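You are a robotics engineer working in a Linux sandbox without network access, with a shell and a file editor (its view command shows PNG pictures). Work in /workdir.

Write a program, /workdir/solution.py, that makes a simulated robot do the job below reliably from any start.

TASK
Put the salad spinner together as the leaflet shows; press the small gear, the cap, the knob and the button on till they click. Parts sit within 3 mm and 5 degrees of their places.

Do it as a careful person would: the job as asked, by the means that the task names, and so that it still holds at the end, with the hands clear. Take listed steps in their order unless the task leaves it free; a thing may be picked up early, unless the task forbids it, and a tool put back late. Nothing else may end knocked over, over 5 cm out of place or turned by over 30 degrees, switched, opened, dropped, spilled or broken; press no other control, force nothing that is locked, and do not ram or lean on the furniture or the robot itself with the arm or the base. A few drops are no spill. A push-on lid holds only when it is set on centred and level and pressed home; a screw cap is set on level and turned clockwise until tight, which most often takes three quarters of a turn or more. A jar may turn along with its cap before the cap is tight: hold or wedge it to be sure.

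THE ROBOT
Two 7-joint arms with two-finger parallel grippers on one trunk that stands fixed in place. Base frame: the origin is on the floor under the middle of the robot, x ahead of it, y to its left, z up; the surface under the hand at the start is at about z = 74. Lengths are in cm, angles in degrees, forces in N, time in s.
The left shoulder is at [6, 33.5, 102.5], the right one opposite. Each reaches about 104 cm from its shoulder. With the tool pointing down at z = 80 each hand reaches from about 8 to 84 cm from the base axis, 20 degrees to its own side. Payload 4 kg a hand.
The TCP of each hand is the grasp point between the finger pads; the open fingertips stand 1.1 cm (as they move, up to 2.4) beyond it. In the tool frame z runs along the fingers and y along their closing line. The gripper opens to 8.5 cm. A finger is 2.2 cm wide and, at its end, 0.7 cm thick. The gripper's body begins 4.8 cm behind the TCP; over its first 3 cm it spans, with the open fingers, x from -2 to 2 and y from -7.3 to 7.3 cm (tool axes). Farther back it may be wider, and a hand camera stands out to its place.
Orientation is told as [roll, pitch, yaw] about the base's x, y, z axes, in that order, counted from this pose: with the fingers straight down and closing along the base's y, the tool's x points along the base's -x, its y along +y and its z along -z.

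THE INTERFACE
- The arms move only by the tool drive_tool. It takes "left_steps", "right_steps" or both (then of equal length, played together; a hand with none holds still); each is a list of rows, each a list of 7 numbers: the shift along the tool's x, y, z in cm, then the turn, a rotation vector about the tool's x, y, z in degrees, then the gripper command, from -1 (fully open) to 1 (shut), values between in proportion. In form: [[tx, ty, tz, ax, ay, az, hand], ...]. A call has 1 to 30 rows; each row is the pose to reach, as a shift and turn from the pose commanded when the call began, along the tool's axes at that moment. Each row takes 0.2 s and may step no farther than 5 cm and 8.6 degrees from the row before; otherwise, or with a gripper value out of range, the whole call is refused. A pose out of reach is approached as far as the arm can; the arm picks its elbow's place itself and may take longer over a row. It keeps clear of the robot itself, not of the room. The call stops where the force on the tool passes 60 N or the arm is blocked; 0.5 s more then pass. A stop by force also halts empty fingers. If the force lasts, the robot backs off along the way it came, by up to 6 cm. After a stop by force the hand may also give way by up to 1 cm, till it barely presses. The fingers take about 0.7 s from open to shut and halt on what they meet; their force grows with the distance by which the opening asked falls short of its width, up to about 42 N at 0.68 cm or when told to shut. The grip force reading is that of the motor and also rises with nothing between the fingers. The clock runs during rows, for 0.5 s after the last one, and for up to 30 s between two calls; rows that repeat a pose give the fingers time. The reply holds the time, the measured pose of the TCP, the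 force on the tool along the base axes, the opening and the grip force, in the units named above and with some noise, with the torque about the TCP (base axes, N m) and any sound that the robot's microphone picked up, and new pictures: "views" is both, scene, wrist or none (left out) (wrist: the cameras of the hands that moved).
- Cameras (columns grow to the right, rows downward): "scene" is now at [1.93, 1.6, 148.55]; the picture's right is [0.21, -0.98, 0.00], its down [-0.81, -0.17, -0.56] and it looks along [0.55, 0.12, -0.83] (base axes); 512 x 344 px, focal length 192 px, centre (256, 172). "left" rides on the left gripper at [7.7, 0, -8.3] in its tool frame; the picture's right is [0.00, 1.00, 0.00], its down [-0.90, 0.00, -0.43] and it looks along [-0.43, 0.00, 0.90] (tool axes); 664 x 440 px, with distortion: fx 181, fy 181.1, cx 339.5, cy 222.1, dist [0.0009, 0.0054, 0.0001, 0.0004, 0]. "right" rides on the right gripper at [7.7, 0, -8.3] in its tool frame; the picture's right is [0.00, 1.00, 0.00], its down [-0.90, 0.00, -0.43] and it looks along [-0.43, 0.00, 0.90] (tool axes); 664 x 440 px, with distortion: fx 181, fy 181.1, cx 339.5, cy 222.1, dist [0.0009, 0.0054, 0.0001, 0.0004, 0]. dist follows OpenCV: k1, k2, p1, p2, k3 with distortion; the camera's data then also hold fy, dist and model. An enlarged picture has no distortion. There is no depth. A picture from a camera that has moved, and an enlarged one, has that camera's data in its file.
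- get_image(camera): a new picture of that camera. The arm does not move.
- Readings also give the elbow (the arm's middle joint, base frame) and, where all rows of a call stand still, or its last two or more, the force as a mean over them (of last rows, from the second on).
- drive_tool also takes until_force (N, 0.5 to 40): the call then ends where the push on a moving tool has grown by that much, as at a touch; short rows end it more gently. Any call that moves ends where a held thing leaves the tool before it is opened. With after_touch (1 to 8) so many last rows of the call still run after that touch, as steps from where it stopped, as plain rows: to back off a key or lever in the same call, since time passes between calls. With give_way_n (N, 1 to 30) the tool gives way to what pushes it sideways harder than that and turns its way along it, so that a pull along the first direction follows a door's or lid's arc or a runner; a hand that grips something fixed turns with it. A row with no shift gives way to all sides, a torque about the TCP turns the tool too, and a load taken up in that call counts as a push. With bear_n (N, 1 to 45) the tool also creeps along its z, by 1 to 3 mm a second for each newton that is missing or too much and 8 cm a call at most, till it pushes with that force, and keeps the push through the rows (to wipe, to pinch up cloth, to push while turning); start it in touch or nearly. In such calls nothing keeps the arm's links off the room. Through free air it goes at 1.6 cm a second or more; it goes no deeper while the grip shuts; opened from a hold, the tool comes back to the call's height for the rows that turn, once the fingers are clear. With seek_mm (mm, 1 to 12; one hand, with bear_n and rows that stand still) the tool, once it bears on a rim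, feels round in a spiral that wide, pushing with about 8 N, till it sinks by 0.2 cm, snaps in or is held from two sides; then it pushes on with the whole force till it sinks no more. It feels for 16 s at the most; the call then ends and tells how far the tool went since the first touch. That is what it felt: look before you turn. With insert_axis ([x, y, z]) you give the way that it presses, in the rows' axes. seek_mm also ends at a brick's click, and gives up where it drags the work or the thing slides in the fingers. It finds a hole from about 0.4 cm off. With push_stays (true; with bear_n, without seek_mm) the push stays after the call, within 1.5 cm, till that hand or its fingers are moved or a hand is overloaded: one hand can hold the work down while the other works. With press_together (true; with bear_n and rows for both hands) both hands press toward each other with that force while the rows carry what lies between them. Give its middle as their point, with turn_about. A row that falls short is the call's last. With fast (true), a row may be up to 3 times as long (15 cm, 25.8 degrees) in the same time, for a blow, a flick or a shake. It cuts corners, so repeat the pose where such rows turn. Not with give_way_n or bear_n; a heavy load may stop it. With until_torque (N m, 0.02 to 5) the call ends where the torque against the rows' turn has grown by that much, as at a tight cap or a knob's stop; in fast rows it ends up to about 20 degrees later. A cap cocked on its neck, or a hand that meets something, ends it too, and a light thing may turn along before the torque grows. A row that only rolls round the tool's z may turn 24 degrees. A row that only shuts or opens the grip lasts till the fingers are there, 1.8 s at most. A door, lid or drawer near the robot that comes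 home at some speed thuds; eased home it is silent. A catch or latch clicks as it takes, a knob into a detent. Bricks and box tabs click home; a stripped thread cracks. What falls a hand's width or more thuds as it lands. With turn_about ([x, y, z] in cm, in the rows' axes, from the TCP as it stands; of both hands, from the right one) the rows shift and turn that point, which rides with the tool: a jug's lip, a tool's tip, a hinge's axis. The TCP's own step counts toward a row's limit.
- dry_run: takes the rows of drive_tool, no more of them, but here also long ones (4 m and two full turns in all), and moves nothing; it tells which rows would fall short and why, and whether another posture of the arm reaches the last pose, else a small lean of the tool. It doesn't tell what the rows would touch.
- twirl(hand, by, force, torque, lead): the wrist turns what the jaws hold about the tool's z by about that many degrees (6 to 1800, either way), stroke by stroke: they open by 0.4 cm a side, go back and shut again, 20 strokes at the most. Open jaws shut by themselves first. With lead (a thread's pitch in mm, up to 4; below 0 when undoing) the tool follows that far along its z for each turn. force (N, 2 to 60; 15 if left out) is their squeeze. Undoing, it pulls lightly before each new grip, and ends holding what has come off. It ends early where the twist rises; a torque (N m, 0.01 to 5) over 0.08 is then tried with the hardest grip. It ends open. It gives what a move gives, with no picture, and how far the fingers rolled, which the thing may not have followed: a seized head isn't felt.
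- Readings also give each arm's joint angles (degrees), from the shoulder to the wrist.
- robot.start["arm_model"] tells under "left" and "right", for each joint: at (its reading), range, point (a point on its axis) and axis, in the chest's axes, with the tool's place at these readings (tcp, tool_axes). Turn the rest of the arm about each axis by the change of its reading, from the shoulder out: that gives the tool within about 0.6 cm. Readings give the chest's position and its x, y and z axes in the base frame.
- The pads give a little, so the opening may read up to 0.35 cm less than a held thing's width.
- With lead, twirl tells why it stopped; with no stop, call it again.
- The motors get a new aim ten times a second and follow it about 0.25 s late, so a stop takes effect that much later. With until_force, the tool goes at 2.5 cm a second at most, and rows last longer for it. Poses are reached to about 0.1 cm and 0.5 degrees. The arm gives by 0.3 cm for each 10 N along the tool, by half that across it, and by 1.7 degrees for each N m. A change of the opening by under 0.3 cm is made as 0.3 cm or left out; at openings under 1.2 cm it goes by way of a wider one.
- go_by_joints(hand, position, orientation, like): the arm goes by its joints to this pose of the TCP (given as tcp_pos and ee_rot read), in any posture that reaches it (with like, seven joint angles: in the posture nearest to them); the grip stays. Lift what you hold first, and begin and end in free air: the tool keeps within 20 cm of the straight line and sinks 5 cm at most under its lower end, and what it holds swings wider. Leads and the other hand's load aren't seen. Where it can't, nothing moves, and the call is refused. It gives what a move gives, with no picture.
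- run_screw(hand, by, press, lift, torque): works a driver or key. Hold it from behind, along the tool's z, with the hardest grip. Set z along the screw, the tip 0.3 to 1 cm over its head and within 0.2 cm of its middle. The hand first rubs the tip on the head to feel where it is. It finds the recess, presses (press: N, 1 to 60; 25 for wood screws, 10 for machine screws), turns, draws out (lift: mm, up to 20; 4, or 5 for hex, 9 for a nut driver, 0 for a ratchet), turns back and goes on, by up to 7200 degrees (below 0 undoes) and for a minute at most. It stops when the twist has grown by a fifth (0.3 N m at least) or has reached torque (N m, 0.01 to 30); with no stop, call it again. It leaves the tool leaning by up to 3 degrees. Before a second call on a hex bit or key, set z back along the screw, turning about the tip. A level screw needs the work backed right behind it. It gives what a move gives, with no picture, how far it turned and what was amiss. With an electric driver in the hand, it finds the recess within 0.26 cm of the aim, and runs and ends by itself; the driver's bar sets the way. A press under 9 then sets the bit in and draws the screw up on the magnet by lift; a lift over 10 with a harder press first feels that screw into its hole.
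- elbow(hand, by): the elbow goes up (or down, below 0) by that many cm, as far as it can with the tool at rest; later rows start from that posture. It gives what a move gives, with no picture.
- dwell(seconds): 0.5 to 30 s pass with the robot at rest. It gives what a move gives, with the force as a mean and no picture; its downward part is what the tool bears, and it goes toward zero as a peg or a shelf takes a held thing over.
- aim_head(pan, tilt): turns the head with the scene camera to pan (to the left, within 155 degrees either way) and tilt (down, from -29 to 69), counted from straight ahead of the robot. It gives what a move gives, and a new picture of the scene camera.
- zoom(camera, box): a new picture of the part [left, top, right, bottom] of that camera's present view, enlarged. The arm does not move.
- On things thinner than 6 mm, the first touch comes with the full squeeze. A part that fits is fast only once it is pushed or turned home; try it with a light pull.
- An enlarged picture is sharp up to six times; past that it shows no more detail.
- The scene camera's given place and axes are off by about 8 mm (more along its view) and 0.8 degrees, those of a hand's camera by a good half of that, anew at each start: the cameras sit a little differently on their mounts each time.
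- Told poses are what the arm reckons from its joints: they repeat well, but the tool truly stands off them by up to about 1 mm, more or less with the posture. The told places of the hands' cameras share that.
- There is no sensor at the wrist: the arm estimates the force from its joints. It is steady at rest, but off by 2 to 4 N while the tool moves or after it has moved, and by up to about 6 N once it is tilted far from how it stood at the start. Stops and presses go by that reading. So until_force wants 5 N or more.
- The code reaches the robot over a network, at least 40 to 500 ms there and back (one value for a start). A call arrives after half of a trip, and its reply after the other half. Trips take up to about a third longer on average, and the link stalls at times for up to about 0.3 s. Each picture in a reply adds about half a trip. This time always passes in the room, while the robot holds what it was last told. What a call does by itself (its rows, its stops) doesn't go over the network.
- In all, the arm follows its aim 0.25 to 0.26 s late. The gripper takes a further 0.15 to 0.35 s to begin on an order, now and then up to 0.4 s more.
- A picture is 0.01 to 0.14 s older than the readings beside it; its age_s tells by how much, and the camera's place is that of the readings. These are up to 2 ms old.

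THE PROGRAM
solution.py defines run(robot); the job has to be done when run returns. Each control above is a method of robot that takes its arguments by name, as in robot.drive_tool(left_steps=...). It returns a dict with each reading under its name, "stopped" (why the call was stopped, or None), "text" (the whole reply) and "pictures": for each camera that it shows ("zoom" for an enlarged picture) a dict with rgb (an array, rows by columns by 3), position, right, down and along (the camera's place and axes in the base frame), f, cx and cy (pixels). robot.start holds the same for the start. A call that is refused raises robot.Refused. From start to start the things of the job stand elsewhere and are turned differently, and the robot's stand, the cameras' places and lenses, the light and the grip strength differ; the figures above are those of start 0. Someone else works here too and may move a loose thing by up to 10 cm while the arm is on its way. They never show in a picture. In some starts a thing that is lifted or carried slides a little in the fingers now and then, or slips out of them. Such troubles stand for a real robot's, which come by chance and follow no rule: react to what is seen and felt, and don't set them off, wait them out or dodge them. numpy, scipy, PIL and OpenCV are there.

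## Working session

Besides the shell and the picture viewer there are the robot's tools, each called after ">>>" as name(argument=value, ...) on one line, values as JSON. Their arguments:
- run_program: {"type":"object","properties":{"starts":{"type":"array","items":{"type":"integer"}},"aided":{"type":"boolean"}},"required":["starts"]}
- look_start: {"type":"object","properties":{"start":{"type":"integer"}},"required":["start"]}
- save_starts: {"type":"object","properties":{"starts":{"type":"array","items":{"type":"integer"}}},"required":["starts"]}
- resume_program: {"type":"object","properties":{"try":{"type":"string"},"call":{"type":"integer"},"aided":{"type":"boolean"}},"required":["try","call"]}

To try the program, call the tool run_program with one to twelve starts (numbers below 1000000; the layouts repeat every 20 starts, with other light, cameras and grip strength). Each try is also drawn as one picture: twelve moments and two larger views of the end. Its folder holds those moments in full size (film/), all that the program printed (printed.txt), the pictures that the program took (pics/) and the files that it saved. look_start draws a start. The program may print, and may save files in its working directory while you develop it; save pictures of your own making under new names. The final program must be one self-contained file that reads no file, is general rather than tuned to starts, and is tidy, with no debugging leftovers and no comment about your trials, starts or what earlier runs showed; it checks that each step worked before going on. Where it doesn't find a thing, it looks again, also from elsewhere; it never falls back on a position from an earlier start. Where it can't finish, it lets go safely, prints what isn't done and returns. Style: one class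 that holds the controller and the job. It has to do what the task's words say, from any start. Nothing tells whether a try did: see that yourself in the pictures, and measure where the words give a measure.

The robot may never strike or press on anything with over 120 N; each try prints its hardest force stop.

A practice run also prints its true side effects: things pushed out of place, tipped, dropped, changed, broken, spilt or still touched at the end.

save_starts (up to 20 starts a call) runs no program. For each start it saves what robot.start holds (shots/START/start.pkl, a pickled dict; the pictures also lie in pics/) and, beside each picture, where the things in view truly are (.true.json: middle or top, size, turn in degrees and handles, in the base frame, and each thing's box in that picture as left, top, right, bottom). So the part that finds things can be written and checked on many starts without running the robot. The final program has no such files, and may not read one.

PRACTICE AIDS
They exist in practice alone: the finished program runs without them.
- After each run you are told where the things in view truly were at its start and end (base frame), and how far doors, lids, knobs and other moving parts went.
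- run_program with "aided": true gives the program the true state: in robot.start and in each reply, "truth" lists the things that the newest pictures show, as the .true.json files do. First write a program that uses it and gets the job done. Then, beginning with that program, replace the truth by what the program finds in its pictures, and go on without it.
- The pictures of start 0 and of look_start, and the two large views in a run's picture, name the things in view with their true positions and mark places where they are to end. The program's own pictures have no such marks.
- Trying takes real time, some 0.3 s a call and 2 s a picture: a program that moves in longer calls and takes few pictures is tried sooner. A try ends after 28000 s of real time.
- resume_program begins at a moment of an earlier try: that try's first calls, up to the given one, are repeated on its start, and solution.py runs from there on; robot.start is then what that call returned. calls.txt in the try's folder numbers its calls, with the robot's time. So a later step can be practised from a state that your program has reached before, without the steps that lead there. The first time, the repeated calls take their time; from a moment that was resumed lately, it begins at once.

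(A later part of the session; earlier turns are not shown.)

```bash
cd /workdir; cat src/m_motion.py src/n_seeing.py src/z_run.py
```

```text
class SpinnerJob:
    """The controller of both arms and the assembly job.

    One hand works at a time while the other rests.  A step that goes wrong raises RuntimeError;
    the job then frees the hand, looks again and repeats the step.
    """

    def __init__(self, robot):
        self.robot = robot
        self.reading = robot.start
        self.hand = "left"
        self.yaw = {hand: robot.start[hand + "_ee_rot"][2] for hand in SIDE}
        self.grip = {hand: -1.0 for hand in SIDE}
        self.mount = {camera: np.zeros(6) for camera in (*SIDE, "scene")}
        self.lens = {hand: self.lens_of(robot.start["pictures"][hand], self.tool(hand)) for hand in SIDE}
        self.calibrated = set()
        self.wood = {}
        self.table = None
        self.work_area = None
        self.leaflet = np.zeros((0, 3))
        self.where = {}
        self.measured = set()
        self.built = []
        self.clicked = set()
        self.held = None
        self.floor = {}
        self.bumps = []
        self.step = None
        self.attempt = 0
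        self.mishaps = Counter()

    # ------------------------------------------------------------------------------- readings
    def pose(self, hand=None):
        hand = hand or self.hand
        return np.array([*self.reading[hand + "_tcp_pos"], *self.reading[hand + "_ee_rot"][:2],
                         self.yaw[hand]], float)

    def tool(self, hand=None):
        return tool_frame(self.pose(hand))

    def opening(self):
        return float(self.reading[self.hand + "_gripper_width"])

    def upward_force(self):
        return float(self.reading[self.hand + "_force"][2])

    def note(self, reply):
        """Keep a reply's readings, with the yaws counted on through whole turns, and its click."""
        self.reading = reply
        for hand in SIDE:
            self.yaw[hand] += wrap(reply[hand + "_ee_rot"][2] - self.yaw[hand])
        if any(sound in str(reply.get("heard")) for sound in ("snap", "click")):
            self.clicked.add(self.step)
        return reply

    # --------------------------------------------------------------------------------- motion
    def rows(self, poses):
        here, rows, last = inverse(self.tool()), [], np.zeros(3)
        for pose in poses:
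            there = compose(here, tool_frame(pose))
            rotvec = Rotation.from_matrix(there.R).as_rotvec(degrees=True)
            other_way = rotvec * (1 - 360 / max(np.linalg.norm(rotvec), 1e-9))
            last = min(rotvec, other_way, key=lambda v: np.linalg.norm(v - last) + 1e3 * (not v.any()))
            rows.append([*map(float, there.p), *map(float, last), self.grip[self.hand]])
        return rows

    def drive(self, rows, **options):
        return self.note(self.robot.drive_tool(**{self.hand + "_steps": rows}, **options))

    def move(self, *poses, step=3.5, **options):
        """Go through the poses along straight lines; tell whether nothing stopped the tool."""
        path = between([self.pose(), *poses], step, 7.5)
        while path:
            turned = np.abs(np.array(path)[:, 3:] - self.pose()[3:]).sum(axis=1)
            count = min([30, *np.flatnonzero(turned > 160)[:1]])
            if self.drive(self.rows(path[:count]), **options)["stopped"]:
                return False
            path = path[count:]
            if path and np.linalg.norm((path[0] - self.pose())[:3]) > 4.8:
                path = between([self.pose(), path[0]], step, 7.5) + path[1:]
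        return True

    def go(self, *poses, within=0.4, **options):
        """Go through the poses in free air and end within so many cm of the last."""
        for _ in range(4):
            if not self.move(*poses, **options):
                raise RuntimeError("a move was stopped: " + self.reading["stopped"])
            miss, poses = np.abs(self.pose() - poses[-1]), poses[-1:]
            if miss[:3].max() < within and miss[3:].max() < 0.2 + 4 * within:
                return
        if miss[:3].max() > 0.4 or miss[3:].max() > 2:
            raise RuntimeError("a pose was out of reach")

    def feel(self, pose, force=7):
        """Creep to the pose until the tool meets something; give the distance that is left."""
        self.move(pose, step=0.25, until_force=force)
        self.check_load()
        return float(np.linalg.norm((self.pose() - pose)[:3]))

    def set_opening(self, width):
        self.grip[self.hand] = float(np.clip(1 - 2 * width / FULL_OPENING, -1, 1))
        self.drive([[0.0] * 6 + [self.grip[self.hand]]] * 3)

    def standing(self, *ignored):
        """The frames of the known parts, but for those named and the one in the hand."""
        ignored = (*ignored, self.held and self.held.name)
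        return {name: frame for name, frame in self.where.items() if name not in ignored}

    def obstacles(self, *ignored):
        """Points on all that stands about."""
        parts = [place(frame, SURFACES[name]) for name, frame in self.standing(*ignored).items()]
        return np.vstack([self.leaflet, np.zeros((1, 3)), *parts])

    def is_free(self, tool, obstacles, margin):
        """Whether the hand and its load keep this far from the obstacles, and above loose parts."""
        tallest = max([1.0 if self.held else 3.3,
                       *(PARTS[name].height for name in self.standing(*self.built))])
        lowest = place(tool, hand_corners(self.opening()))[..., 2].min()
        gap = hand_gap(tool, self.opening(), obstacles)
        if self.held:
            load = compose(tool, self.held.frame)
            lowest = min(lowest, lowest_point(self.held.name, load))
            gap = min(gap, part_gap(self.held.name, load, obstacles))
        return gap > margin and lowest > TABLE + tallest + 1.2

    def route(self, start, goal):
        """The poses that lead from over the start to over the goal, above all obstacles."""
        obstacles = self.obstacles()
        for height in np.arange(max(start[2], goal[2]), 116, 1.5):
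            up, over = raised(self.hand, start, height), raised(self.hand, goal, height)
            path = [up, *between([up, over], 1.5, 7)]
            if all(self.is_free(tool_frame(pose), obstacles, 2.0) for pose in path):
                return self.lowered(path, obstacles, start[2], goal[2]) if self.held else [up, over]
        raise RuntimeError("there is no free way")

    def lowered(self, path, obstacles, first, last):
        """The level path let down as far as the obstacles allow, with gentle slopes."""
        path, index = np.array(path), np.arange(len(path))
        for pose in path:
            below = moved(tool_frame(pose), -0.75 * UP)
            while reaches(self.hand, below) and self.is_free(below, obstacles, 2.0):
                pose[2], below = below.p[2], moved(below, -0.75 * UP)
        path[[0, -1], 2] = np.maximum(path[[0, -1], 2], [first, last])
        path[:, 2] = np.max(path[:, 2] - 2.0 * np.maximum(np.abs(index[:, None] - index) - 1, 0), axis=1)
        return list(path)

    def travel(self, tool, within=0.4):
        """Go to the tool frame over everything in the way, and come down to it with care."""
        shoulder_swung_over = self.reading[self.hand + "_joint angles"][1] < -15
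        if shoulder_swung_over and not self.held:
            self.rest()
        if self.reading[self.hand + "_elbow"][2] < SHOULDER_HEIGHT + 5:
            self.note(self.robot.elbow(hand=self.hand, by=15))
        goal, step = pose_of(self.hand, tool), 1.6 if self.held else 3.5
        path = self.route(self.pose(), goal)
        if path[-1][2] > goal[2] + 0.5:
            self.go(path[0], *path, within=1.0, step=step)
            self.go(goal, within=within, step=1.0, until_force=14)
        else:
            self.go(path[0], *path[:-1], goal, within=within, step=step)

    def can_follow(self, tools):
        """Ask the arm whether it can go from here to each of the tool frames in turn."""
        poses = [self.pose()]
        for tool in tools:
            goal = pose_of(self.hand, tool)
            height = max(poses[-1][2], goal[2]) + 6
            poses += [raised(self.hand, poses[-1], height), raised(self.hand, goal, height), goal]
        reply = self.robot.dry_run(**{self.hand + "_steps": self.rows(between(poses, 100, 45)[:30])})
        return "every row is in reach" in reply["text"]

    def rest(self):
        """Draw the hand back to its side and bring the arm into its usual posture."""
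        rest, shoulder = REST_POSE[self.hand], SHOULDER[self.hand]
        if np.abs(self.pose() - rest).max() < 2:
            return
        for ahead, lift in ((0, 12), (5, 12), (10, 12), (0, 0)):
            here = self.pose() + [ahead, 0, 0, 0, 0, 0]
            above = raised(self.hand, here * [1, 1, 1, 0, 0, 1], max(here[2], rest[2]))
            nearer = np.array([*shoulder + 38 * unit(here[:2] - shoulder), 108, *above[3:]])
            self.move(raised(self.hand, here, min(here[2] + lift, above[2])), above, above, nearer)
            if self.pose()[2] > rest[2] - 3:
                break
        else:
            raise RuntimeError("the hand could not be drawn back")
        self.note(self.robot.go_by_joints(hand=self.hand, position=rest[:3].tolist(),
                                          orientation=rest[3:].tolist(), like=REST_JOINTS))
        self.yaw[self.hand] = rest[5] + wrap(self.yaw[self.hand] - rest[5])

    def use(self, hand):
        """Work with this hand from now on; tell whether that is a change."""
        if hand == self.hand:
            return False
        self.rest()
        self.hand = hand
        return True

    def use_nearest(self, *points):
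        """Change hands if the points are out of easy reach and the other hand is better placed."""
        def strain(hand):
            spans = [np.linalg.norm(point[:2] - SHOULDER[hand]) for point in points]
            return (max(66, *spans, *(90 - span for span in spans)) - (hand == self.hand)
                    + 3 * int(self.mishaps[self.step, hand]))
        return self.use(min(SIDE, key=strain))


    # -------------------------------------------------------------------------------- cameras
    @staticmethod
    def lens_of(picture, carrier):
        """A camera's data in the frame that carries it."""
        axes = np.array([picture["right"], picture["down"], picture["along"]], float)
        return SimpleNamespace(eye=local(carrier, picture["position"]), axes=axes @ carrier.R,
                               f=picture["f"], centre=np.array([picture["cx"], picture["cy"]]),
                               size=np.array(picture["rgb"].shape[1::-1], float))

    def look(self, centre, radius, camera=None):
        """An enlarged picture of the ball about the centre, as far as the camera sees it."""
        camera = camera or self.hand
        lens, tool = self.lens[camera], self.tool() if camera in SIDE else None
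        middle = (np.asarray(centre) if tool is None else local(tool, centre)) - lens.eye
        ball = middle @ lens.axes.T + radius * np.array([[1, 0, 0], [0, 1, 0], [-1, 0, 0], [0, -1, 0]])
        pixels = np.clip(ball[:, :2] / np.maximum(ball[:, 2:], 1.0) * lens.f + lens.centre, 0, lens.size)
        low, high = pixels.min(axis=0), pixels.max(axis=0)
        half = lens.size / 2 * min(max(*(1.15 * (high - low) / lens.size), 1 / MAX_ZOOM), 1)
        mid = np.clip((low + high) / 2, half, lens.size - half)
        box = [int(round(v)) for v in (*(mid - half), *(mid + half))]
        picture = self.robot.zoom(camera=camera, box=box)["pictures"]["zoom"]
        return make_view(picture, self.mount[camera], tool, self.opening())

    def view_from(self, tool):
        """What the hand camera's view would be with the tool in this frame, without a picture."""
        lens = self.lens[self.hand]
        return SimpleNamespace(**{**vars(lens), "eye": place(tool, lens.eye), "axes": lens.axes @ tool.R.T},
                               tool=tool, opening=self.opening())

    def others(self, *names):
        """The shapes and frames of the measured parts that may hide some of these."""
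        return [(SHAPES[other], frame) for other, frame in self.standing(*names).items()
                if other in self.measured and np.linalg.norm(frame.p - self.where[names[0]].p) < 25]

    def viewpoints(self, name, distance, R=None, twist=None):
        """Two tool frames that show the part well and from far apart."""
        part, lens, middle = PARTS[name], self.lens[self.hand], middle_of(name, self.where[name])
        obstacles, others = self.obstacles(), self.others(name)
        if R is None:
            twist = twist or (90, 125, 55, 160)[self.attempt % 4]
            yaw = azimuth(middle[:2] - SHOULDER[self.hand]) + SIDE[self.hand] * twist
            R = tool_frame([0, 0, 0, 0, 0, yaw]).R
        probes = middle + (part.height / 2 + 0.1) * UP + np.array(
            [share * part.radius * heading(angle) for share in (0.3, 1.05) for angle in range(0, 360, 30)])
        options = []
        for extra, slant, bearing in itertools.product((0, 4, 9, 15), (14, 27, 40), range(0, 360, 30)):
            way = turn_z(bearing) @ turn([0, np.radians(slant), 0]) @ UP
            eye = middle + (distance + extra) * way
            tool = Frame(R, eye - R @ lens.eye)
            if reaches(self.hand, tool) and self.is_free(tool, obstacles, 2.5):
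                view = self.view_from(tool)
                margin = in_picture(view, project(view, probes), 40).mean()
                seen = in_sight(view, probes, others).mean()
                options.append((seen + 0.3 * margin - 0.012 * extra, way, tool))
        if len(options) < 2:
            return []
        pair = max(itertools.combinations(options, 2), key=lambda pair: pair[0][0] + pair[1][0]
                   - max(pair[0][1] @ pair[1][1], 0.55) * 1.5)
        return sorted((tool for _, _, tool in pair), key=lambda t: np.linalg.norm(t.p - self.tool().p))

    def views_of(self, name, doubt, distance=None, **attitude):
        """Two pictures of the part, whose place is known within the doubt; none if it is too far."""
        part, views = PARTS[name], []
        radius = np.hypot(part.radius, part.height / 2)
        for tool in self.viewpoints(name, distance or 16 + 1.1 * radius, **attitude):
            self.travel(tool, within=1.0)
            views.append(self.look(middle_of(name, self.where[name]), radius + doubt))
        return views

    # ---------------------------------------------------------------------------------- finding
    def survey(self):
        """Look over the table with the head camera; give the possible places of every part."""
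        self.rest()
        picture = self.robot.aim_head(pan=0, tilt=56)["pictures"]["scene"]
        self.lens["scene"] = self.lens_of(picture, upright(0, 0, 0))
        wide = make_view(picture, self.mount["scene"])
        views = [wide] + [self.look([48, y, TABLE], 25, "scene") for y in (-28, 30)]
        plan = plan_view(views, wood_colour(wide))
        leaflet = leaflet_area(plan)
        self.leaflet, self.table = leaflet_points(leaflet), table_area(plan) & ~leaflet
        found = {}
        for name in SURVEY_ORDER:
            small = [frames[0].p for other, frames in found.items() if frames and is_small(other)]
            near = np.median(small, axis=0) if small else None
            found[name] = sightings(plan, name, self.table, self.where, near)
            if name == "bowl" and len(found[name]) > 1 and not self.built:
                view = self.look(np.mean([frame.p for frame in found[name]], axis=0), 25, "scene")
                found[name].sort(key=lambda frame: -merit(fit_large([view], "bowl", frame)))
            if found[name] and name not in self.measured and name not in self.built:
                self.where[name] = found[name][0]
        return found

    def scan(self, point):
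        """Look down on the table about the point with the hand camera."""
        outward = point[:2] - SHOULDER[self.hand]
        span, yaw = np.linalg.norm(outward), azimuth(outward) + SIDE[self.hand] * 90
        R = tool_frame([0, 0, 0, 0, 0, yaw]).R
        eye = np.array([*SHOULDER[self.hand] + np.clip(span, 34, 60) * unit(outward), TABLE + 29])
        tool, obstacles = Frame(R, eye - R @ self.lens[self.hand].eye), self.obstacles()
        while not self.is_free(tool, obstacles, 3.0) and tool.p[2] < 112:
            tool = moved(tool, UP)
        self.travel(tool, within=1.0)
        view = self.look([*point[:2], TABLE], 20)
        self.wood.setdefault(self.hand, wood_colour(view))
        return view

    def places_in(self, view, name, point):
        """Where the view suggests that the part is, on the table or on top of the spinner."""
        wood, known = self.wood[self.hand], self.standing(name)
        if name in self.built:
            return sightings(plan_view([view], wood, self.where[name].p[2]), name, self.table, {}, point)
        found = sightings(plan_view([view], wood), name, self.table, known, point)
        if self.built and not self.blends_in(name):
            deck, radius = self.deck(), PARTS["lid"].radius
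            spinner = np.linalg.norm(MAP_GRID - deck[:2], axis=2) < radius
            above = [frame for frame in sightings(plan_view([view], wood, deck[2]), name, spinner, known)
                     if np.linalg.norm(frame.p - deck) < radius]
            found = above + found if np.linalg.norm((point - deck)[:2]) < radius else found + above
        return found

    def blends_in(self, name):
        """Whether the part could lie on the lid without showing by its colour."""
        return "lid" in self.built and name not in self.built and PARTS[name].colour == PARTS["lid"].colour

    def places_on_lid(self, name):
        self.use_nearest(self.where["lid"].p)
        views = self.views_of("lid", 1.0)
        return views and outline_sightings(views, self.wood[self.hand], name, self.spinner_shape(),
                                           self.where["lid"])

    def points_to_search(self, name):
        if name in self.where:
            yield self.where[name].p
        for frame in self.survey()[name]:
            yield frame.p
        last = self.where[name].p if name in self.where else self.tool().p
        yield from sorted((np.array([x, y, TABLE]) for x in (36, 62) for y in (-34, -8, 18, 44)),
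                          key=lambda point: np.linalg.norm(point - last))

    def places_to_try(self, name, any_hand):
        """Places where the part may be, from views ever farther afield."""
        for count, point in enumerate(self.points_to_search(name)):
            if any_hand:
                self.use_nearest(point)
            yield from self.places_in(self.scan(point), name, point)
            if count == 0 and self.blends_in(name):
                yield from self.places_on_lid(name)

    def search(self, name, check, any_hand=True):
        """Look for the part until the check accepts a place."""
        tried = []
        for frame in self.places_to_try(name, any_hand):
            if all(np.linalg.norm(frame.p - other.p) > 2 for other in tried) and self.has_room(name, frame):
                tried.append(frame)
                before = dict(self.where)
                self.suppose(name, frame)
                if check(name):
                    return
                self.where = before
                if len(tried) == MOST_PLACES:
                    break
        self.mishaps[self.step, self.hand] += 3
        raise RuntimeError(f"the {name} was not found")

    def locate(self, name):
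        """Measure the part with the working hand, wherever it is now."""
        if name not in self.where or not self.measure(name):
            self.measured.discard(name)
            self.search(name, self.measure)

    def calibrate(self, name):
        """Find how the hand camera sits on its mount, from a flat part that lies on the table."""
        views = self.views_of(name, 2.5, twist=45)
        views += self.views_of(name, 2.5, distance=20, twist=135)
        views += self.views_of(name, 2.5, twist=225)
        if len(views) < 4:
            return False
        fit = fit_large(views, name, self.where[name], mount=np.zeros(6), **ON_TABLE)
        if fit.support < 0.45:
            return False
        self.mount[self.hand] = fit.mount
        self.record(name, fit.frame)
        return True

    # -------------------------------------------------------------------------------- measuring
    def top_part(self):
        """The large part that is uppermost on the spinner."""
        return [name for name in self.built if PARTS[name].radius > 5][-1]

    def deck(self):
        return deck_of(self.top_part(), self.where[self.top_part()])

    def suppose(self, name, frame):
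        """Take the part to be in this frame; the parts built together with it move along."""
        if name in self.built:
            shift = (frame.p - self.where[name].p) * [1, 1, 0]
            self.where.update({other: moved(self.where[other], shift) for other in self.built})
        self.where[name] = frame

    def record(self, name, frame):
        self.suppose(name, frame)
        self.measured.add(name)

    def measure(self, name):
        """Fit the part near its recorded place; tell whether the pictures bear the fit out."""
        views = self.views_of(name, 1.5 if name in self.measured else 3.0)
        if not views:
            return False
        found = []
        for fit in self.fits_of(name, views):
            if is_sound(fit) and fit.confirmed > 38 and self.could_be(name, fit.frame, views):
                found.append(fit)
                if is_sound(fit, 0.7):
                    break
        if found:
            self.record(name, max(found, key=merit).frame)
        return bool(found)

    def has_room(self, name, frame):
        """Whether the part in this frame would be above the table and in front of the leaflet."""
        x, y, _ = middle_of(name, frame)
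        foot = self.leaflet[np.abs(self.leaflet[:, 1] - y) < 2, 0].min(initial=np.inf)
        return lowest_point(name, frame) > TABLE - 0.6 and x < foot - 1.5

    def could_be(self, name, frame, views):
        """Whether the part has room in this frame, and its colour there in the views."""
        return self.has_room(name, frame) and (name == "bowl" or 0.25 < colour_share(
            views, self.wood[self.hand], name, frame, self.others(name)))

    def fits_of(self, name, views):
        """Fits of the part to the views: as it is thought to stand, then however it may lie."""
        guess, others = self.where[name], self.others(name)
        if name == "bowl":
            yield fit_large(views, name, guess, others, **ON_TABLE)
        elif not is_small(name):
            yield fit_large(views, name, guess, others)
        elif name in self.measured:
            yield either_end(views, name, guess, others, 0.08)
        if name != "bowl" and name not in self.built:
            middle = middle_of(name, guess)
            for centre in colour_centre(views, self.wood[self.hand], name, middle), middle:
                fit = search_pose(views, name, centre, others)
                ends = fit.frame, end_for_end(name, fit.frame)
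                yield fit if is_small(name) else max(
                    (fit_large(views, name, frame, others, 0.5) for frame in ends), key=merit)

    def spinner_shape(self):
        """The uppermost large part with all that is built on it, as one shape in its frame."""
        top = self.top_part()
        return [SimpleNamespace(**{**vars(solid), "at": local(self.where[top], place(frame, solid.at))})
                for name, frame in self.where.items() if name in self.built[self.built.index(top):]
                for solid in SHAPES[name]]

    def measure_base(self, name, attitude):
        """Measure the built part that this one goes on, with the tool in the given attitude."""
        base, top = STEPS[name].base, self.top_part()
        target = top if base in self.built[:self.built.index(top)] else base
        views = self.views_of(target, 1.5, R=attitude) or self.views_of(target, 1.5)
        whole = views and fit_shape(views, self.spinner_shape(), self.where[top], (1, 1, 0.2, 1, 3), 1.2,
                                    self.others(*self.built))
        if not views or not is_sound(whole):
            self.measured.discard(top)
            raise RuntimeError("the spinner is no longer where it was")
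        self.record(top, whole.frame)
        fit = fit_large(views, base, self.where[base], self.others(base), shift=0.15, rise=0.2, tilt=1)
        if is_sound(fit):
            self.where[base] = fit.frame

    def check_spinner(self):
        """Make sure that the spinner has stayed in place, as far as the hand's load lets it be seen."""
        top, load = self.top_part(), (SHAPES[self.held.name], self.where[self.held.name])
        view = self.look(middle_of(top, self.where[top]), PARTS[top].radius + 2)
        fit = fit_shape([view], self.spinner_shape(), self.where[top], (0.2, 0.2, 0.1, 0.5, 1), 0.2, [load])
        if fit.expected > 40 and (fit.support < 0.42 or np.linalg.norm(fit.frame.p - self.where[top].p) > 0.7):
            self.measured.discard(top)
            raise RuntimeError("the spinner is no longer where it was")

    def fit_here(self, name, guess, alternatives=()):
        """Fit the part in one picture from where the hand is, else from the alternative guesses."""
        part, others = PARTS[name], self.others(name)
        view = self.look(middle_of(name, guess), np.hypot(part.radius, part.height / 2) + 1.2)

        def fit_from(frame, leeway):
            return fit_shape([view], SHAPES[name], frame, (leeway,) * 3 + (12 * leeway,) * 2, leeway,
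                             others, windows=(9, 7, 5, 4, 3, 2))

        near, wider = fit_from(guess, 0.15), [fit_from(guess, 0.9)]
        if not is_sound(near, 0.7):
            wider += [fit_from(frame, 0.45) for frame in alternatives]
        best = max(wider, key=merit)
        return best if merit(best) > merit(near) + 0.05 * near.expected else near


def run(robot):
    SpinnerJob(robot).run()
```

```bash
cd /workdir; cat src/d_fit.py; 
```

```text
# ------------------------------------------------------------------------- fitting model edges
def aimed(view, mount):
    """The view with its told place and axes corrected by the mount's error."""
    return SimpleNamespace(**{**vars(view), "eye": view.told_eye + view.told_axes.T @ mount[3:],
                              "axes": turn(mount[:3]) @ view.told_axes})


def project(view, points):
    q = (np.asarray(points, float) - view.eye) @ view.axes.T
    return q[..., :2] / np.maximum(q[..., 2:], 1e-3) * view.f + view.centre


def ray(view, pixel):
    return unit(np.append((np.asarray(pixel) - view.centre) / view.f, 1.0) @ view.axes)


def in_picture(view, pixels, margin=4):
    return np.all((pixels > margin) & (pixels < view.size - 1 - margin), axis=-1)


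def behind_solids(points, eye, shape):
    """Which points the shape hides from the eye, all in the shape's frame."""
    hidden = np.zeros(len(points), bool)
    dx, dy, dz = (eye - points).T[:, :, None]
    for solid in shape:
        if solid.clear:
            continue
        x, y, z = (points - solid.at).T[:, :, None]
        (r0, z0), (r1, z1) = solid.corners[:-1].T, solid.corners[1:].T
        with np.errstate(all="ignore"):
            t = (z0 - z) / dz
            r = np.hypot(x + t * dx, y + t * dy)
            hit = (z0 == z1) & (t > 0) & (t < 1) & ((r - r0) * (r - r1) < 0)
            slope = (r1 - r0) / (z1 - z0)
            radius, growth = r0 + slope * (z - z0), slope * dz
            a, b = dx * dx + dy * dy - growth ** 2, x * dx + y * dy - radius * growth
            root = np.sqrt(b * b - a * (x * x + y * y - radius ** 2))
            for t in ((-b - root) / a, (-b + root) / a):
                hit |= (t > 0) & (t < 1) & ((z + t * dz - z0) * (z + t * dz - z1) < 0)
        hidden |= hit.any(axis=1)
    return hidden


def behind_hand(view, points, margin=0.04):
    """Which points the camera's own gripper hides."""
    if view.tool is None:
        return np.zeros(len(points), bool)
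    boxes = hand_boxes(view.opening)[:-3]
    eye = local(view.tool, view.eye)
    way = (local(view.tool, points) - eye)[:, None, :]
    with np.errstate(all="ignore"):
        low, high = (boxes[:, 0] - margin - eye) / way, (boxes[:, 1] + margin - eye) / way
    enter, leave = np.minimum(low, high).max(axis=2), np.maximum(low, high).min(axis=2)
    return np.any((enter < leave) & (leave > 0) & (enter < 1), axis=1)


def model_edges(shape, eye, spacing):
    """Points and tangents along the rings and outlines that the shape shows to the eye."""
    points, tangents, normals = [], [], []

    def add(solid, radius, height, angle, tangent, normal):
        c, s = np.cos(angle), np.sin(angle)
        points.append(np.column_stack([radius * c, radius * s, height + 0 * c]) + solid.at)
        tangents.append(np.column_stack([tangent[0] * c - tangent[1] * s,
                                         tangent[0] * s + tangent[1] * c, tangent[2] + 0 * c]))
        normals.append(np.column_stack([normal[0] * c, normal[0] * s, normal[1] + 0 * c]))

    for solid in shape:
        steps = np.diff(solid.corners, axis=0)
        lengths = np.linalg.norm(steps, axis=1)
        outward = steps[:, ::-1] * [1, -1] / lengths[:, None]
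        e = eye - solid.at
        for i in np.flatnonzero(solid.kinds):
            radius, height = solid.corners[i]
            count = int(np.clip(2 * np.pi * radius / spacing, 14, 140))
            angle = (np.arange(count) + 0.5) * 2 * np.pi / count
            before, after = outward[i - 1] if i else [0, 0.5], outward[min(i, len(steps) - 1)]
            if solid.kinds[i] == ROUND:
                way = np.column_stack([e[0] * np.cos(angle) + e[1] * np.sin(angle) - radius,
                                       np.full(count, e[2] - height)])
                angle = angle[(way @ before) * (way @ after) < 0]
            add(solid, radius, height, angle, (0, 1, 0), unit(before + after))
        for i in np.flatnonzero((solid.kinds[1:] != BLANK) & (outward[:, 0] > 0.2)):
            cosine = ((outward[i] @ solid.corners[i] - outward[i, 1] * e[2])
                      / (outward[i, 0] * np.hypot(e[0], e[1]) + 1e-9))
            count = int(min(lengths[i] * np.hypot(e[0], e[1]) / np.linalg.norm(e) / spacing, 40))
            if abs(cosine) < 1 and count:
                line = solid.corners[i] + np.outer((np.arange(count) + 0.5) / count, steps[i])
                for sign in (-1, 1):
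                    angle = np.full(count, np.arctan2(e[1], e[0]) + sign * np.arccos(cosine))
                    add(solid, *line.T, angle, (steps[i, 0], 0, steps[i, 1]), outward[i])
    points, tangents, normals = np.vstack(points), np.vstack(tangents), np.vstack(normals)
    seen = ~behind_solids(points + 0.012 * normals, eye, shape)
    return points[seen], tangents[seen]


def in_sight(view, points, others):
    """Which points the view shows, with other shapes standing about."""
    seen = in_picture(view, project(view, points)) & ~behind_hand(view, points)
    for shape, frame in others:
        seen &= ~behind_solids(local(frame, points), local(frame, view.eye), shape)
    return seen


def expected_edges(view, shape, frame, others=(), spacing=7):
    """Where the shape's edges should show: points in its frame, pixels and normals."""
    eye = local(frame, view.eye)
    points, tangents = model_edges(shape, eye, spacing * np.linalg.norm(eye) / view.f)
    world = place(frame, points)
    pixels = project(view, world)
    along = project(view, world + 0.01 * tangents @ frame.R.T) - pixels
    normals = along[:, ::-1] * [1, -1] / (np.linalg.norm(along, axis=1)[:, None] + 1e-12)
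    seen = in_sight(view, world, others)
    return points[seen], pixels[seen], normals[seen]


def nearest_edges(view, pixels, normals, window):
    """Offset along each normal to the likeliest edge in the picture, and its weight."""
    if not len(pixels):
        return np.zeros(0), np.zeros(0)
    steps = np.arange(-int(window) - 2, int(window) + 3)
    across = normals[:, ::-1] * [-1, 1]
    profile = 0.0
    for side in (-2, 0, 2):
        line = (pixels + side * across)[:, None, :] + steps[:, None] * normals[:, None, :]
        profile = profile + cv2.remap(view.image, line.astype(np.float32), None, cv2.INTER_LINEAR,
                                      borderMode=cv2.BORDER_REPLICATE) / 3
    slope = np.linalg.norm(profile[:, 2:] - profile[:, :-2], axis=2) / 2
    a, b, c = slope[:, :-2], slope[:, 1:-1], slope[:, 2:]
    peak = (b > a) & (b >= c)
    offsets = steps[2:-2] + np.where(peak, 0.5 * (a - c) / np.minimum(a - 2 * b + c, -1e-6), 0)
    weights = np.where(peak, b ** 3 / (b ** 3 + view.faint ** 3), 0)
    best = np.argmax(weights * np.exp(-0.5 * (offsets / (0.6 * window)) ** 2), axis=1)
    rows = np.arange(len(best))
    return offsets[rows, best], weights[rows, best]


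def edge_maps(view):
    """How much each pixel looks like an edge, for eight directions of the edge's normal."""
    if not view.maps:
        gx, gy = (cv2.Sobel(view.image, cv2.CV_32F, *order) / 8 for order in ((1, 0), (0, 1)))
        for k in range(8):
            c, s = float(np.cos(k * np.pi / 8)), float(np.sin(k * np.pi / 8))
            power, cross = ((gx * c + gy * s) ** 2).sum(axis=2), ((gy * c - gx * s) ** 2).sum(axis=2)
            edge = cv2.GaussianBlur(power / (power + 4 * cross + 3 * view.faint ** 2), (0, 0), 1.3)
            view.maps.append(np.pad(edge - cv2.GaussianBlur(edge, (0, 0), 5), MAP_BORDER))
    return view.maps


def direction_bins(normals):
    return np.round(np.arctan2(normals[:, 1], normals[:, 0]) * 8 / np.pi).astype(int) % 8


def shift_scores(view, pixels, normals, reach):
    """For each shift in the picture, how well the expected edges then lie on real ones."""
    maps = edge_maps(view)
    size = 2 * reach + 1
    total = np.zeros((size, size), np.float32)
    for (u, v), k in zip(np.round(pixels).astype(int) + MAP_BORDER - reach, direction_bins(normals)):
        total += maps[k][v:v + size, u:u + size]
    return total


def slide_and_scale(view, pixels, normals, leeway):
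    """The expected edges, laid best on real ones; leeway is the doubt as a share of the range."""
    if not len(pixels):
        return pixels
    reach = min(int(leeway * view.f) + 1, MAP_BORDER - 20)
    offsets = pixels - pixels.mean(axis=0)
    radius = np.linalg.norm(offsets, axis=1).max() + 1e-6
    steps = min(int(0.7 * leeway * radius / 2 + 0.5), 6)
    best, found = -np.inf, pixels
    for growth in np.arange(-steps, steps + 1) * 2 / radius:
        scores = shift_scores(view, pixels + growth * offsets, normals, reach)
        if scores.max() > best:
            v, u = np.unravel_index(np.argmax(scores), scores.shape)
            best, found = scores.max(), pixels + growth * offsets + [u - reach, v - reach]
    return found


def fit_shape(views, shape, guess, spread, search=0.0, others=(), mount=None, windows=(5, 4, 3, 3, 2)):
    """Fit the shape's frame to the edges in the views.

    spread gives how far the guess may be off: along x, y, z in cm, in tilt and in spin in degrees.
    search (cm) first slides the model over each picture.  With mount, the camera's mounting error
    is fitted too.  Each view may be off by the small error of the arm's own reckoning.
    The result's support is the share of the expected edges that the worst view confirms.
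    """
    pivot = np.array([0.0, 0.0, np.mean([s.corners[:, 1].mean() for s in shape])])
    start = place(guess, pivot)
    mount_spread = [1e-7] * 6 if mount is None else [0.012] * 3 + [0.6] * 3
    prior = np.concatenate([spread[:3], np.radians([spread[3], spread[3], spread[4]]), mount_spread,
                            [0.03 if len(views) > 1 else 1e-5] * (3 * len(views))])
    state = np.zeros(len(prior))

    def unpack():
        R = guess.R @ turn([state[3], state[4], 0]) @ turn([0, 0, state[5]])
        cameras = [aimed(v, v.mount if mount is None else mount + state[6:12]) for v in views]
        for k, camera in enumerate(cameras):
            camera.eye = camera.eye + state[12 + 3 * k:15 + 3 * k]
        return Frame(R, start + state[:3] - R @ pivot), cameras

    for window in ([0, 0] if search else []) + list(windows):
        frame, cameras = unpack()
        matches = []
        for camera in cameras:
            points, pixels, normals = expected_edges(camera, shape, frame, others)
            if window:
                offsets, weights = nearest_edges(camera, pixels, normals, window)
                found = pixels + offsets[:, None] * normals
            else:
                leeway = search / np.linalg.norm(start - camera.eye)
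                found = slide_and_scale(camera, pixels, normals, leeway)
                weights = np.ones(len(pixels))
            matches.append((points, found, normals, weights * 60 / max(len(points), 60)))
        for _ in range(3):
            frame, cameras = unpack()
            normal_matrix, gradient = np.diag(prior ** -2.0), state / prior ** 2
            for k, (camera, (points, found, normals, weights)) in enumerate(zip(cameras, matches)):
                world = place(frame, points)
                q = (world - camera.eye) @ camera.axes.T
                error = ((project(camera, world) - found) * normals).sum(axis=1)
                g = np.column_stack([normals, -(normals * q[:, :2]).sum(axis=1) / q[:, 2]])
                g *= camera.f / q[:, 2:]
                G = g @ camera.axes
                J = np.zeros((len(points), len(state)))
                J[:, :3], J[:, 12 + 3 * k:15 + 3 * k] = G, -G
                moment = np.cross(world - start - state[:3], G)
                J[:, 3:6] = moment @ np.column_stack([guess.R[:, :2], frame.R[:, 2]])
                J[:, 6:9], J[:, 9:12] = np.cross(q, g), -G @ camera.told_axes.T
                w = weights / (1 + (3 * error / (window or 60)) ** 2) / (1 if window else 25)
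                normal_matrix += J.T @ (J * w[:, None])
                gradient += J.T @ (w * error)
            state -= np.linalg.solve(normal_matrix, gradient)
    frame, cameras = unpack()
    confirmed, counts = [], []
    for camera in cameras:
        _, pixels, normals = expected_edges(camera, shape, frame, others)
        offsets, weights = nearest_edges(camera, pixels, normals, 2.5)
        confirmed.append(float((weights * np.exp(-0.5 * (offsets / 0.9) ** 2)).sum()))
        counts.append(len(pixels))
    return SimpleNamespace(frame=frame, mount=None if mount is None else mount + state[6:12],
                           support=min(c / max(n, 12) for c, n in zip(confirmed, counts)),
                           confirmed=sum(confirmed), expected=sum(counts), cameras=cameras,
                           strain=float(np.abs(state[12:]).max()))


def make_view(picture, mount, tool=None, opening=0.0):
    """A picture made ready for measuring, with the gripper that may be in the way."""
    u, _, vt = np.linalg.svd(np.array([picture["right"], picture["down"], picture["along"]], float))
    rgb = picture["rgb"].astype(np.float32)
    image = cv2.GaussianBlur(255 * (rgb / 255) ** 0.75, (0, 0), 0.9)
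    grain = float(np.median(np.linalg.norm(image[:, 2:] - image[:, :-2], axis=2))) / 2
    view = SimpleNamespace(rgb=rgb, image=image, faint=0.8 + 1.5 * grain, maps=[], f=picture["f"],
                           centre=np.array([picture["cx"], picture["cy"]]) - 0.5, mount=mount,
                           told_eye=np.array(picture["position"], float), told_axes=u @ vt,
                           size=np.array(rgb.shape[1::-1]), tool=tool, opening=opening)
    return aimed(view, mount)
```

```bash
cd /workdir; cat src/e_find.py; 
```

```text
# ------------------------------------------------------------------------------ finding by colour
def wood_colour(view):
    """The table's colour in a wide view; all other colours are judged against it."""
    grid = np.array([(x, y, TABLE) for x in range(30, 80) for y in range(-55, 56)], float)
    pixels = project(view, grid)
    u, v = pixels[in_picture(view, pixels) & ~behind_hand(view, grid)].astype(int).T
    colours = view.rgb[v, u] + 4
    red, blue = np.log(colours[:, ::2] / colours[:, 1:2]).T
    wooden = (red > -0.1) & (red < 0.5) & (blue > -1.0) & (blue < -0.25)
    return np.median(colours[wooden] if wooden.sum() > 20 else colours, axis=0)


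def colour_maps(rgb, wood):
    """For each colour of the scene, how much each pixel shows it, from 0 to 1."""
    r, light, b = np.moveaxis(np.log((cv2.GaussianBlur(rgb, (0, 0), 0.8) + 4) / wood), 2, 0)
    red, blue = r - light, b - light
    grey = (np.abs(red) < 0.45) & (blue > 0.2)
    dark = np.clip(light, -1.2, 0)
    wooden = np.float32((np.abs(red - 0.07) < 0.25) & (dark - 0.62 < blue) & (blue < 0.2) & (dark > -1.2))
    weight, shade = (cv2.blur(image, (61, 61)) for image in (wooden, wooden * dark))
    unshaded = light - shade / (weight + 0.1)
    maps = {"green": (red < -0.5) & (light > -1.3),
            "red": red > 0.55,
            "yellow": (blue < -0.9) & (red > -0.35) & (light > -0.2),
            "white": grey * np.clip((unshaded - 0.08) / 0.32, 0, 1),
            "grey": grey & (blue > 0.3) & (light > -0.35),
            "black": (grey | (light < -1.1)) * (red < 0.45) * np.clip(-2.2 * light - 0.5, 0, 1),
            "wood": wooden * (np.abs(unshaded + 0.1) < 0.6),
            "board": grey & (red < -0.2) & (blue > 0.36) & (np.abs(light + 0.15) < 0.42),
            "glass": (np.abs(red + 0.12) < 0.13) & (np.abs(blue - 0.25) < 0.15) & (np.abs(light) < 0.25)}
    return {name: image.astype(np.float32) for name, image in maps.items()}


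def ring_mean(image, inner, outer):
    """The mean of the image over a ring about each pixel."""
    distance = np.hypot(*np.mgrid[-int(outer):int(outer) + 1, -int(outer):int(outer) + 1])
    kernel = ((distance >= inner) & (distance <= outer)).astype(np.float32)
    return cv2.filter2D(image, -1, kernel / kernel.sum())


def patch_score(image, radius):
    """How much each pixel is the middle of a patch of this size that stands by itself."""
    return ring_mean(image, 0, radius) - ring_mean(image, 1.25 * radius + 4, 1.9 * radius + 6)


def sample(image, pixels):
    where = np.asarray(pixels, np.float32)
    values = cv2.remap(image, where.reshape(-1, where.shape[-2], 2), None, cv2.INTER_LINEAR)
    return values.reshape(where.shape[:-1] + image.shape[2:])


def plan_view(views, wood, floor=TABLE):
    """The views' colours as seen from above, laid out 1 cm over the floor; later views cover."""
    points, maps = np.dstack([MAP_GRID, np.full(MAP_GRID.shape[:2], floor + 1)]), {}
    for view in views:
        pixels = project(view, points)
        hidden = behind_hand(view, points[::4, ::4].reshape(-1, 3), 0.3).reshape(len(points) // 4, -1)
        seen = in_picture(view, pixels, 2) & ~np.kron(hidden, np.ones((4, 4), bool))
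        for colour, image in colour_maps(view.rgb, wood).items():
            maps[colour] = np.where(seen, sample(image, pixels), maps.get(colour, np.float32(0)))
    return SimpleNamespace(points=points, maps=maps, eye=views[0].eye, floor=floor)


def on_map(points):
    """The pixels of a plan view that lie over the points."""
    return (np.asarray(points)[..., :2] - MAP_GRID[0, 0]) * MAP_SCALE


def hull_area(pixels):
    """The part of a plan view within the convex hull of the pixels."""
    area = np.zeros(MAP_GRID.shape[:2], np.uint8)
    return cv2.fillConvexPoly(area, cv2.convexHull(np.int32(pixels)), 1) > 0


def table_area(plan):
    """The part of the plan view that the table covers."""
    spans = []
    for share in plan.maps["wood"].mean(axis=1), plan.maps["wood"].mean(axis=0):
        wooden = share > 0.45 * share.max()
        spans.append(np.logical_or.accumulate(wooden) & np.logical_or.accumulate(wooden[::-1])[::-1])
    return np.outer(*spans)


def leaflet_area(plan):
    """The part of the plan view that the standing leaflet covers."""
    paper = (plan.maps["white"] > 0.6).astype(np.uint8)
    paper = cv2.morphologyEx(paper, cv2.MORPH_CLOSE, np.ones((5, 5)))
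    paper = cv2.morphologyEx(paper, cv2.MORPH_OPEN, np.ones((4, 4)))
    area = np.zeros(paper.shape, bool)
    for outline in cv2.findContours(paper, cv2.RETR_EXTERNAL, cv2.CHAIN_APPROX_SIMPLE)[0]:
        hull = cv2.convexHull(outline)
        if cv2.contourArea(hull) > 500 * MAP_SCALE ** 2 and hull[:, 0, 0].min() > 35 * MAP_SCALE:
            area |= hull_area(hull)
    return area


def leaflet_points(area):
    """The leaflet as a wall that leans back from the near edge of its area."""
    foot = [row[covered][0] for row, covered in zip(MAP_GRID[::4], area[::4]) if covered.any()]
    return np.array([(x + 0.3 * rise, y, TABLE + 1 + rise)
                     for x, y in foot for rise in range(27)]).reshape(-1, 3)


def at_height(eye, points, height):
    """Where the lines from the eye through the points are at this height."""
    return eye + (points - eye) * (height - eye[2]) / np.minimum(points[..., 2:] - eye[2], -1)


def covered_area(plan, name, frame):
    """The part of the plan view that a part covers."""
    points = place(frame, surface_points([s for s in SHAPES[name] if not s.clear], 1.0))
    return hull_area(on_map(at_height(plan.eye, points, plan.floor + 1)))


def sightings(plan, name, table, known, near=None, count=3):
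    """Upright frames where the part may stand on the plan view's floor, the likeliest first.

    known holds the frames of parts that might be mistaken for it; near is where it is expected.
    """
    part = PARTS[name]
    radius, colour = part.patch * MAP_SCALE, plan.maps[part.colour]
    score = patch_score(colour * (1 if part.patch > 4 else np.maximum(table, 0.3)), radius)
    if part.patch < 4:
        ground = ["glass"] if name == "bowl" else {"wood", "board", "green"} - {part.colour}
        around = np.max([plan.maps[kind] for kind in ground] + [~table], axis=0)
        share = ring_mean(around, 1.25 * radius + 4, 1.9 * radius + 10)
        score *= np.clip(1.4 * share, 0.2, 1)
    for other, frame in known.items():
        if other != name and {PARTS[other].colour, part.colour} in ({part.colour}, {"white", "grey"}):
            score *= 1 - 0.7 * covered_area(plan, other, frame)
    score *= np.maximum(table, 0.3)
    if near is not None:
        score /= 1 + (np.linalg.norm(MAP_GRID - near[:2], axis=2) / 40) ** 4
    found, least = [], max(0.4 * score.max(), 0.1)
    while len(found) < count and score.max() > least:
        v, u = np.unravel_index(np.argmax(score), score.shape)
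        x, y, _ = at_height(plan.eye, plan.points[v, u], plan.floor + part.patch_height)
        found.append(upright(x, y, plan.floor))
        cv2.circle(score, (int(u), int(v)), int(radius + 2 * MAP_SCALE), 0, -1)
    return found


# -------------------------------------------------------------------------- searching for a pose
def shrunk(view, factor):
    image = cv2.resize(view.image, None, fx=1 / factor, fy=1 / factor, interpolation=cv2.INTER_AREA)
    return SimpleNamespace(**{**vars(view), "image": image, "maps": [], "f": view.f / factor,
                              "centre": (view.centre + 0.5) / factor - 0.5,
                              "size": np.array(image.shape[1::-1])})


def cube(reach, step):
    line = np.arange(-reach, reach + step / 2, step)
    return np.stack(np.meshgrid(line, line, line), axis=-1).reshape(len(line) ** 2, -1, 3)


def colour_centre(views, wood, name, guess):
    """The point near the guess at which all the views show a patch of the part's colour."""
    scale = max(PARTS[name].radius / 3, 1)
    offsets, scores = scale * cube(3.6, 0.15), []
    grid = np.dstack(np.meshgrid(np.arange(-90, 91), np.arange(-90, 91))) * scale / 10
    for view in views:
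        facing = turn_onto(UP, view.eye - guess)
        colour = colour_maps(view.rgb, wood)[PARTS[name].colour]
        image = sample(colour, project(view, guess + grid @ facing[:, :2].T))
        q, distance = offsets @ facing, np.linalg.norm(view.eye - guess)
        pixels = 90 + 10 / scale * q[..., :2] * distance / (distance - q[..., 2:])
        scores.append(sample(patch_score(image, 11 / scale * PARTS[name].patch), pixels))
    score = (np.mean(scores, axis=0) + np.min(scores, axis=0)) * (guess[2] + offsets[..., 2] > TABLE + 0.5)
    return guess + offsets.reshape(-1, 3)[np.argmax(score)]


def colour_share(views, wood, name, frame, others):
    """How much of the part, taken to be in this frame, shows its colour."""
    middle, shares = middle_of(name, frame), []
    points = middle + 0.85 * (place(frame, SURFACES[name][::7]) - middle)
    kinds = {"white", "grey"} if PARTS[name].colour in ("white", "grey") else {PARTS[name].colour}
    for view in views:
        maps = colour_maps(view.rgb, wood)
        u, v = project(view, points[in_sight(view, points, others)]).astype(int).T
        shares += list(np.max([maps[kind][v, u] for kind in kinds], axis=0))
    return float(np.mean(shares)) if shares else 0.0


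def merit(fit):
    return fit.confirmed - 0.45 * fit.expected


def is_sound(fit, share=0.55):
    """Whether every view, and this share of all the expected edges, bears the fit out."""
    return fit.support > 0.42 and fit.confirmed > share * fit.expected


def refine(views, name, guess, others=()):
    """Fit the part's main body from a rough guess, first in smaller pictures."""
    shape, spread = SHAPES[name][:1], (*[0.3 * size_of(name)] * 3, 10, 1e-3)
    for factor in (2,) if is_small(name) else (4, 2):
        guess = fit_shape([shrunk(view, factor) for view in views], shape, guess, spread,
                          others=others, windows=(7, 6, 5, 4, 3)).frame
    return fit_shape(views, shape, guess, spread, others=others, windows=(7, 5, 4, 3, 2))


def either_end(views, name, guess, others, lead=0.0):
    """Fit the part as guessed, or end for end if that does better by the lead."""
    same, other = (refine(views, name, frame, others) for frame in (guess, end_for_end(name, guess)))
    return other if merit(other) > merit(same) + lead * same.expected else same


def coarse_views(views, name, middle):
    """The views on the scale at which the part is searched for near this point."""
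    return [shrunk(view, size_of(name) * view.f / np.linalg.norm(middle - view.eye) / 16)
            for view in views]


def pose_trials(coarse, name, middle, axes, others):
    """For each axis, the frame near the middle in which the part lies best on edges, scored."""
    shape, shifts, slide = SHAPES[name][:1], size_of(name) * cube(1.3, 0.1), 38
    offsets = [project(view, middle + shifts) - project(view, middle) + slide for view in coarse]
    for axis in axes:
        frame, score = frame_about(name, middle, axis), 0.0
        for view, offset in zip(coarse, offsets):
            _, pixels, normals = expected_edges(view, shape, frame, others, 3)
            score = score + sample(shift_scores(view, pixels, normals, slide), offset)
        yield score.max(), moved(frame, shifts.reshape(-1, 3)[np.argmax(score)])


def best_distinct(trials, count, differ):
    """The best frames of the scored ones that all differ from each other."""
    frames = []
    for _, frame in sorted(trials, key=lambda trial: -trial[0]):
        if len(frames) < count and all(differ(frame, other) for other in frames):
            frames.append(frame)
    return frames


def search_pose(views, name, middle, others=()):
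    """The best fit of a part whose middle is about known, whichever way it lies."""
    trials = pose_trials(coarse_views(views, name, middle), name, middle, directions(300), others)
    starts = best_distinct(trials, 8, lambda a, b: angle_between(a.R[:, 2], b.R[:, 2]) > 22)
    best = max((refine(views, name, start, others) for start in starts), key=merit)
    return either_end(views, name, best.frame, others)


def outline_sightings(views, wood, name, shape, lid):
    """Frames in which the part may lie on the lid, by the edges that the lid's shape leaves over."""
    floor = deck_of("lid", lid)
    coarse = coarse_views(views, name, floor)
    for view, full in zip(coarse, views):
        colour = cv2.resize(colour_maps(full.rgb, wood)[PARTS[name].colour], tuple(view.size))
        masks = [cv2.erode(colour, np.ones((7, 7))) for _ in range(8)]
        _, pixels, normals = expected_edges(view, shape, lid, spacing=2)
        for pixel, k in zip(np.int32(pixels), direction_bins(normals)):
            for step in (-1, 0, 1):
                cv2.circle(masks[(k + step) % 8], pixel.tolist(), 4, 0, -1)
        view.maps = [image * np.pad(mask, MAP_BORDER) for image, mask in zip(edge_maps(view), masks)]
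    cells = [floor + [x, y, 1.6] for x, y in itertools.product(np.arange(-7.5, 8, 2.5), repeat=2)
             if np.hypot(x, y) < 9]
    trials = [trial for cell in cells
              for trial in pose_trials(coarse, name, cell, directions(120)[:60], [(shape, lid)])]
    return best_distinct(trials, 3, lambda a, b: np.linalg.norm(
        middle_of(name, a) - middle_of(name, b)) > 2.5)


def find_spin(views, name, frame, others):
    """The frame turned about its axis so that the part's posts lie on edges."""
    shape = SHAPES[name]

    def score(spin):
        spun = Frame(frame.R @ turn_z(spin), frame.p)
        edges = [expected_edges(view, shape[1:], spun, [*others, (shape[:1], frame)]) for view in views]
        return sum(shift_scores(view, pixels, normals, 4).max()
                   for view, (_, pixels, normals) in zip(views, edges))

    return Frame(frame.R @ turn_z(max(range(0, 360, 3), key=score)), frame.p)


def fit_large(views, name, guess, others=(), shift=2.0, rise=0.4, tilt=4.0, mount=None):
    """Fit a large part that stands about as guessed, however it is turned about its axis."""
    shape, spread, search = SHAPES[name], (shift, shift, rise, tilt, 1e-3), 0.8 * shift
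    if not shape[-1].at.any():
        return fit_shape(views, shape, guess, spread, search, others, mount)
    fit = fit_shape(views, shape[:1], guess, spread, search, others, mount)
    frame = find_spin(fit.cameras, name, fit.frame, others)
    starts = [Frame(frame.R @ turn_z(spin), frame.p) for spin in (0, -2.5, 2.5, -5, 5)]
    return max((fit_shape(views, shape, start, (*spread[:4], 3), 0, others, fit.mount)
                for start in starts), key=merit)
```

```bash
cd /workdir; cat dev/ed.py; cat dev/drops.py; ls; ls tries 2>/dev/null | tail -5; awk 'length>100{c++} END{print c}' src/*.py; awk 'length>110{print FILENAME": "FNR": "length}' src/*.py; python3 -m pyflakes --version; python3 -m pycodestyle --version
```

```text
def rep(path,*pairs):
    p='/workdir/'+path; s=open(p).read()
    for a,b in zip(pairs[::2],pairs[1::2]):
        assert s.count(a)==1,(path,s.count(a),a[:60])
        s=s.replace(a,b)
    open(p,'w').write(s)
import sys,glob,os,lg,numpy as np,re
TN={'bowl':'spinner bowl','basket':'spinner basket','cover':'basket cover','lid':'spinner lid','small gear':'small gear','large gear':'large gear','cap':'gear cap','knob':'crank knob','button':'brake button'}
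for pre in sys.argv[1:]:
  for d in sorted(glob.glob(f'/workdir/runs/{pre}*')):
    run=os.path.basename(d)
    if not os.path.exists(d+'/trace.txt'): continue
    ev=[];step=None
    for l in open(d+'/trace.txt'):
        if ' STEP ' in l: step=l.split('STEP ')[1].split(' t ')[0]
        if 'MISHAP' in l and ('slipped' in l or 'left the tool' in l or 'injected' in l): ev.append((int(l.split()[0]),step,'inj' if 'injected' in l else 'nat'))
    if not ev: continue
    T={};out=[]
    for n,name,kw,r in lg.load(run,pics=False):
        for t in r.get('truth',[]): T[t['name']]=t
        for m,s,k in ev:
            if n==m+9 and s:
                t=T[TN[s]]; b=T['spinner bowl']['centre']
                out.append(f"{k}:{s} t{t['tilt']} z{t['centre'][2]:.0f} r{np.hypot(t['centre'][0]-b[0],t['centre'][1]-b[1]):.0f}")
    print(run[:3],run[9:],' | '.join(out))
__pycache__
dev
lay.py
pics
runs
shots
solution.py
src
start0
59
src/n_seeing.py: 275: 111
python3.13: No module named pyflakes
python3.13: No module named pycodestyle
```

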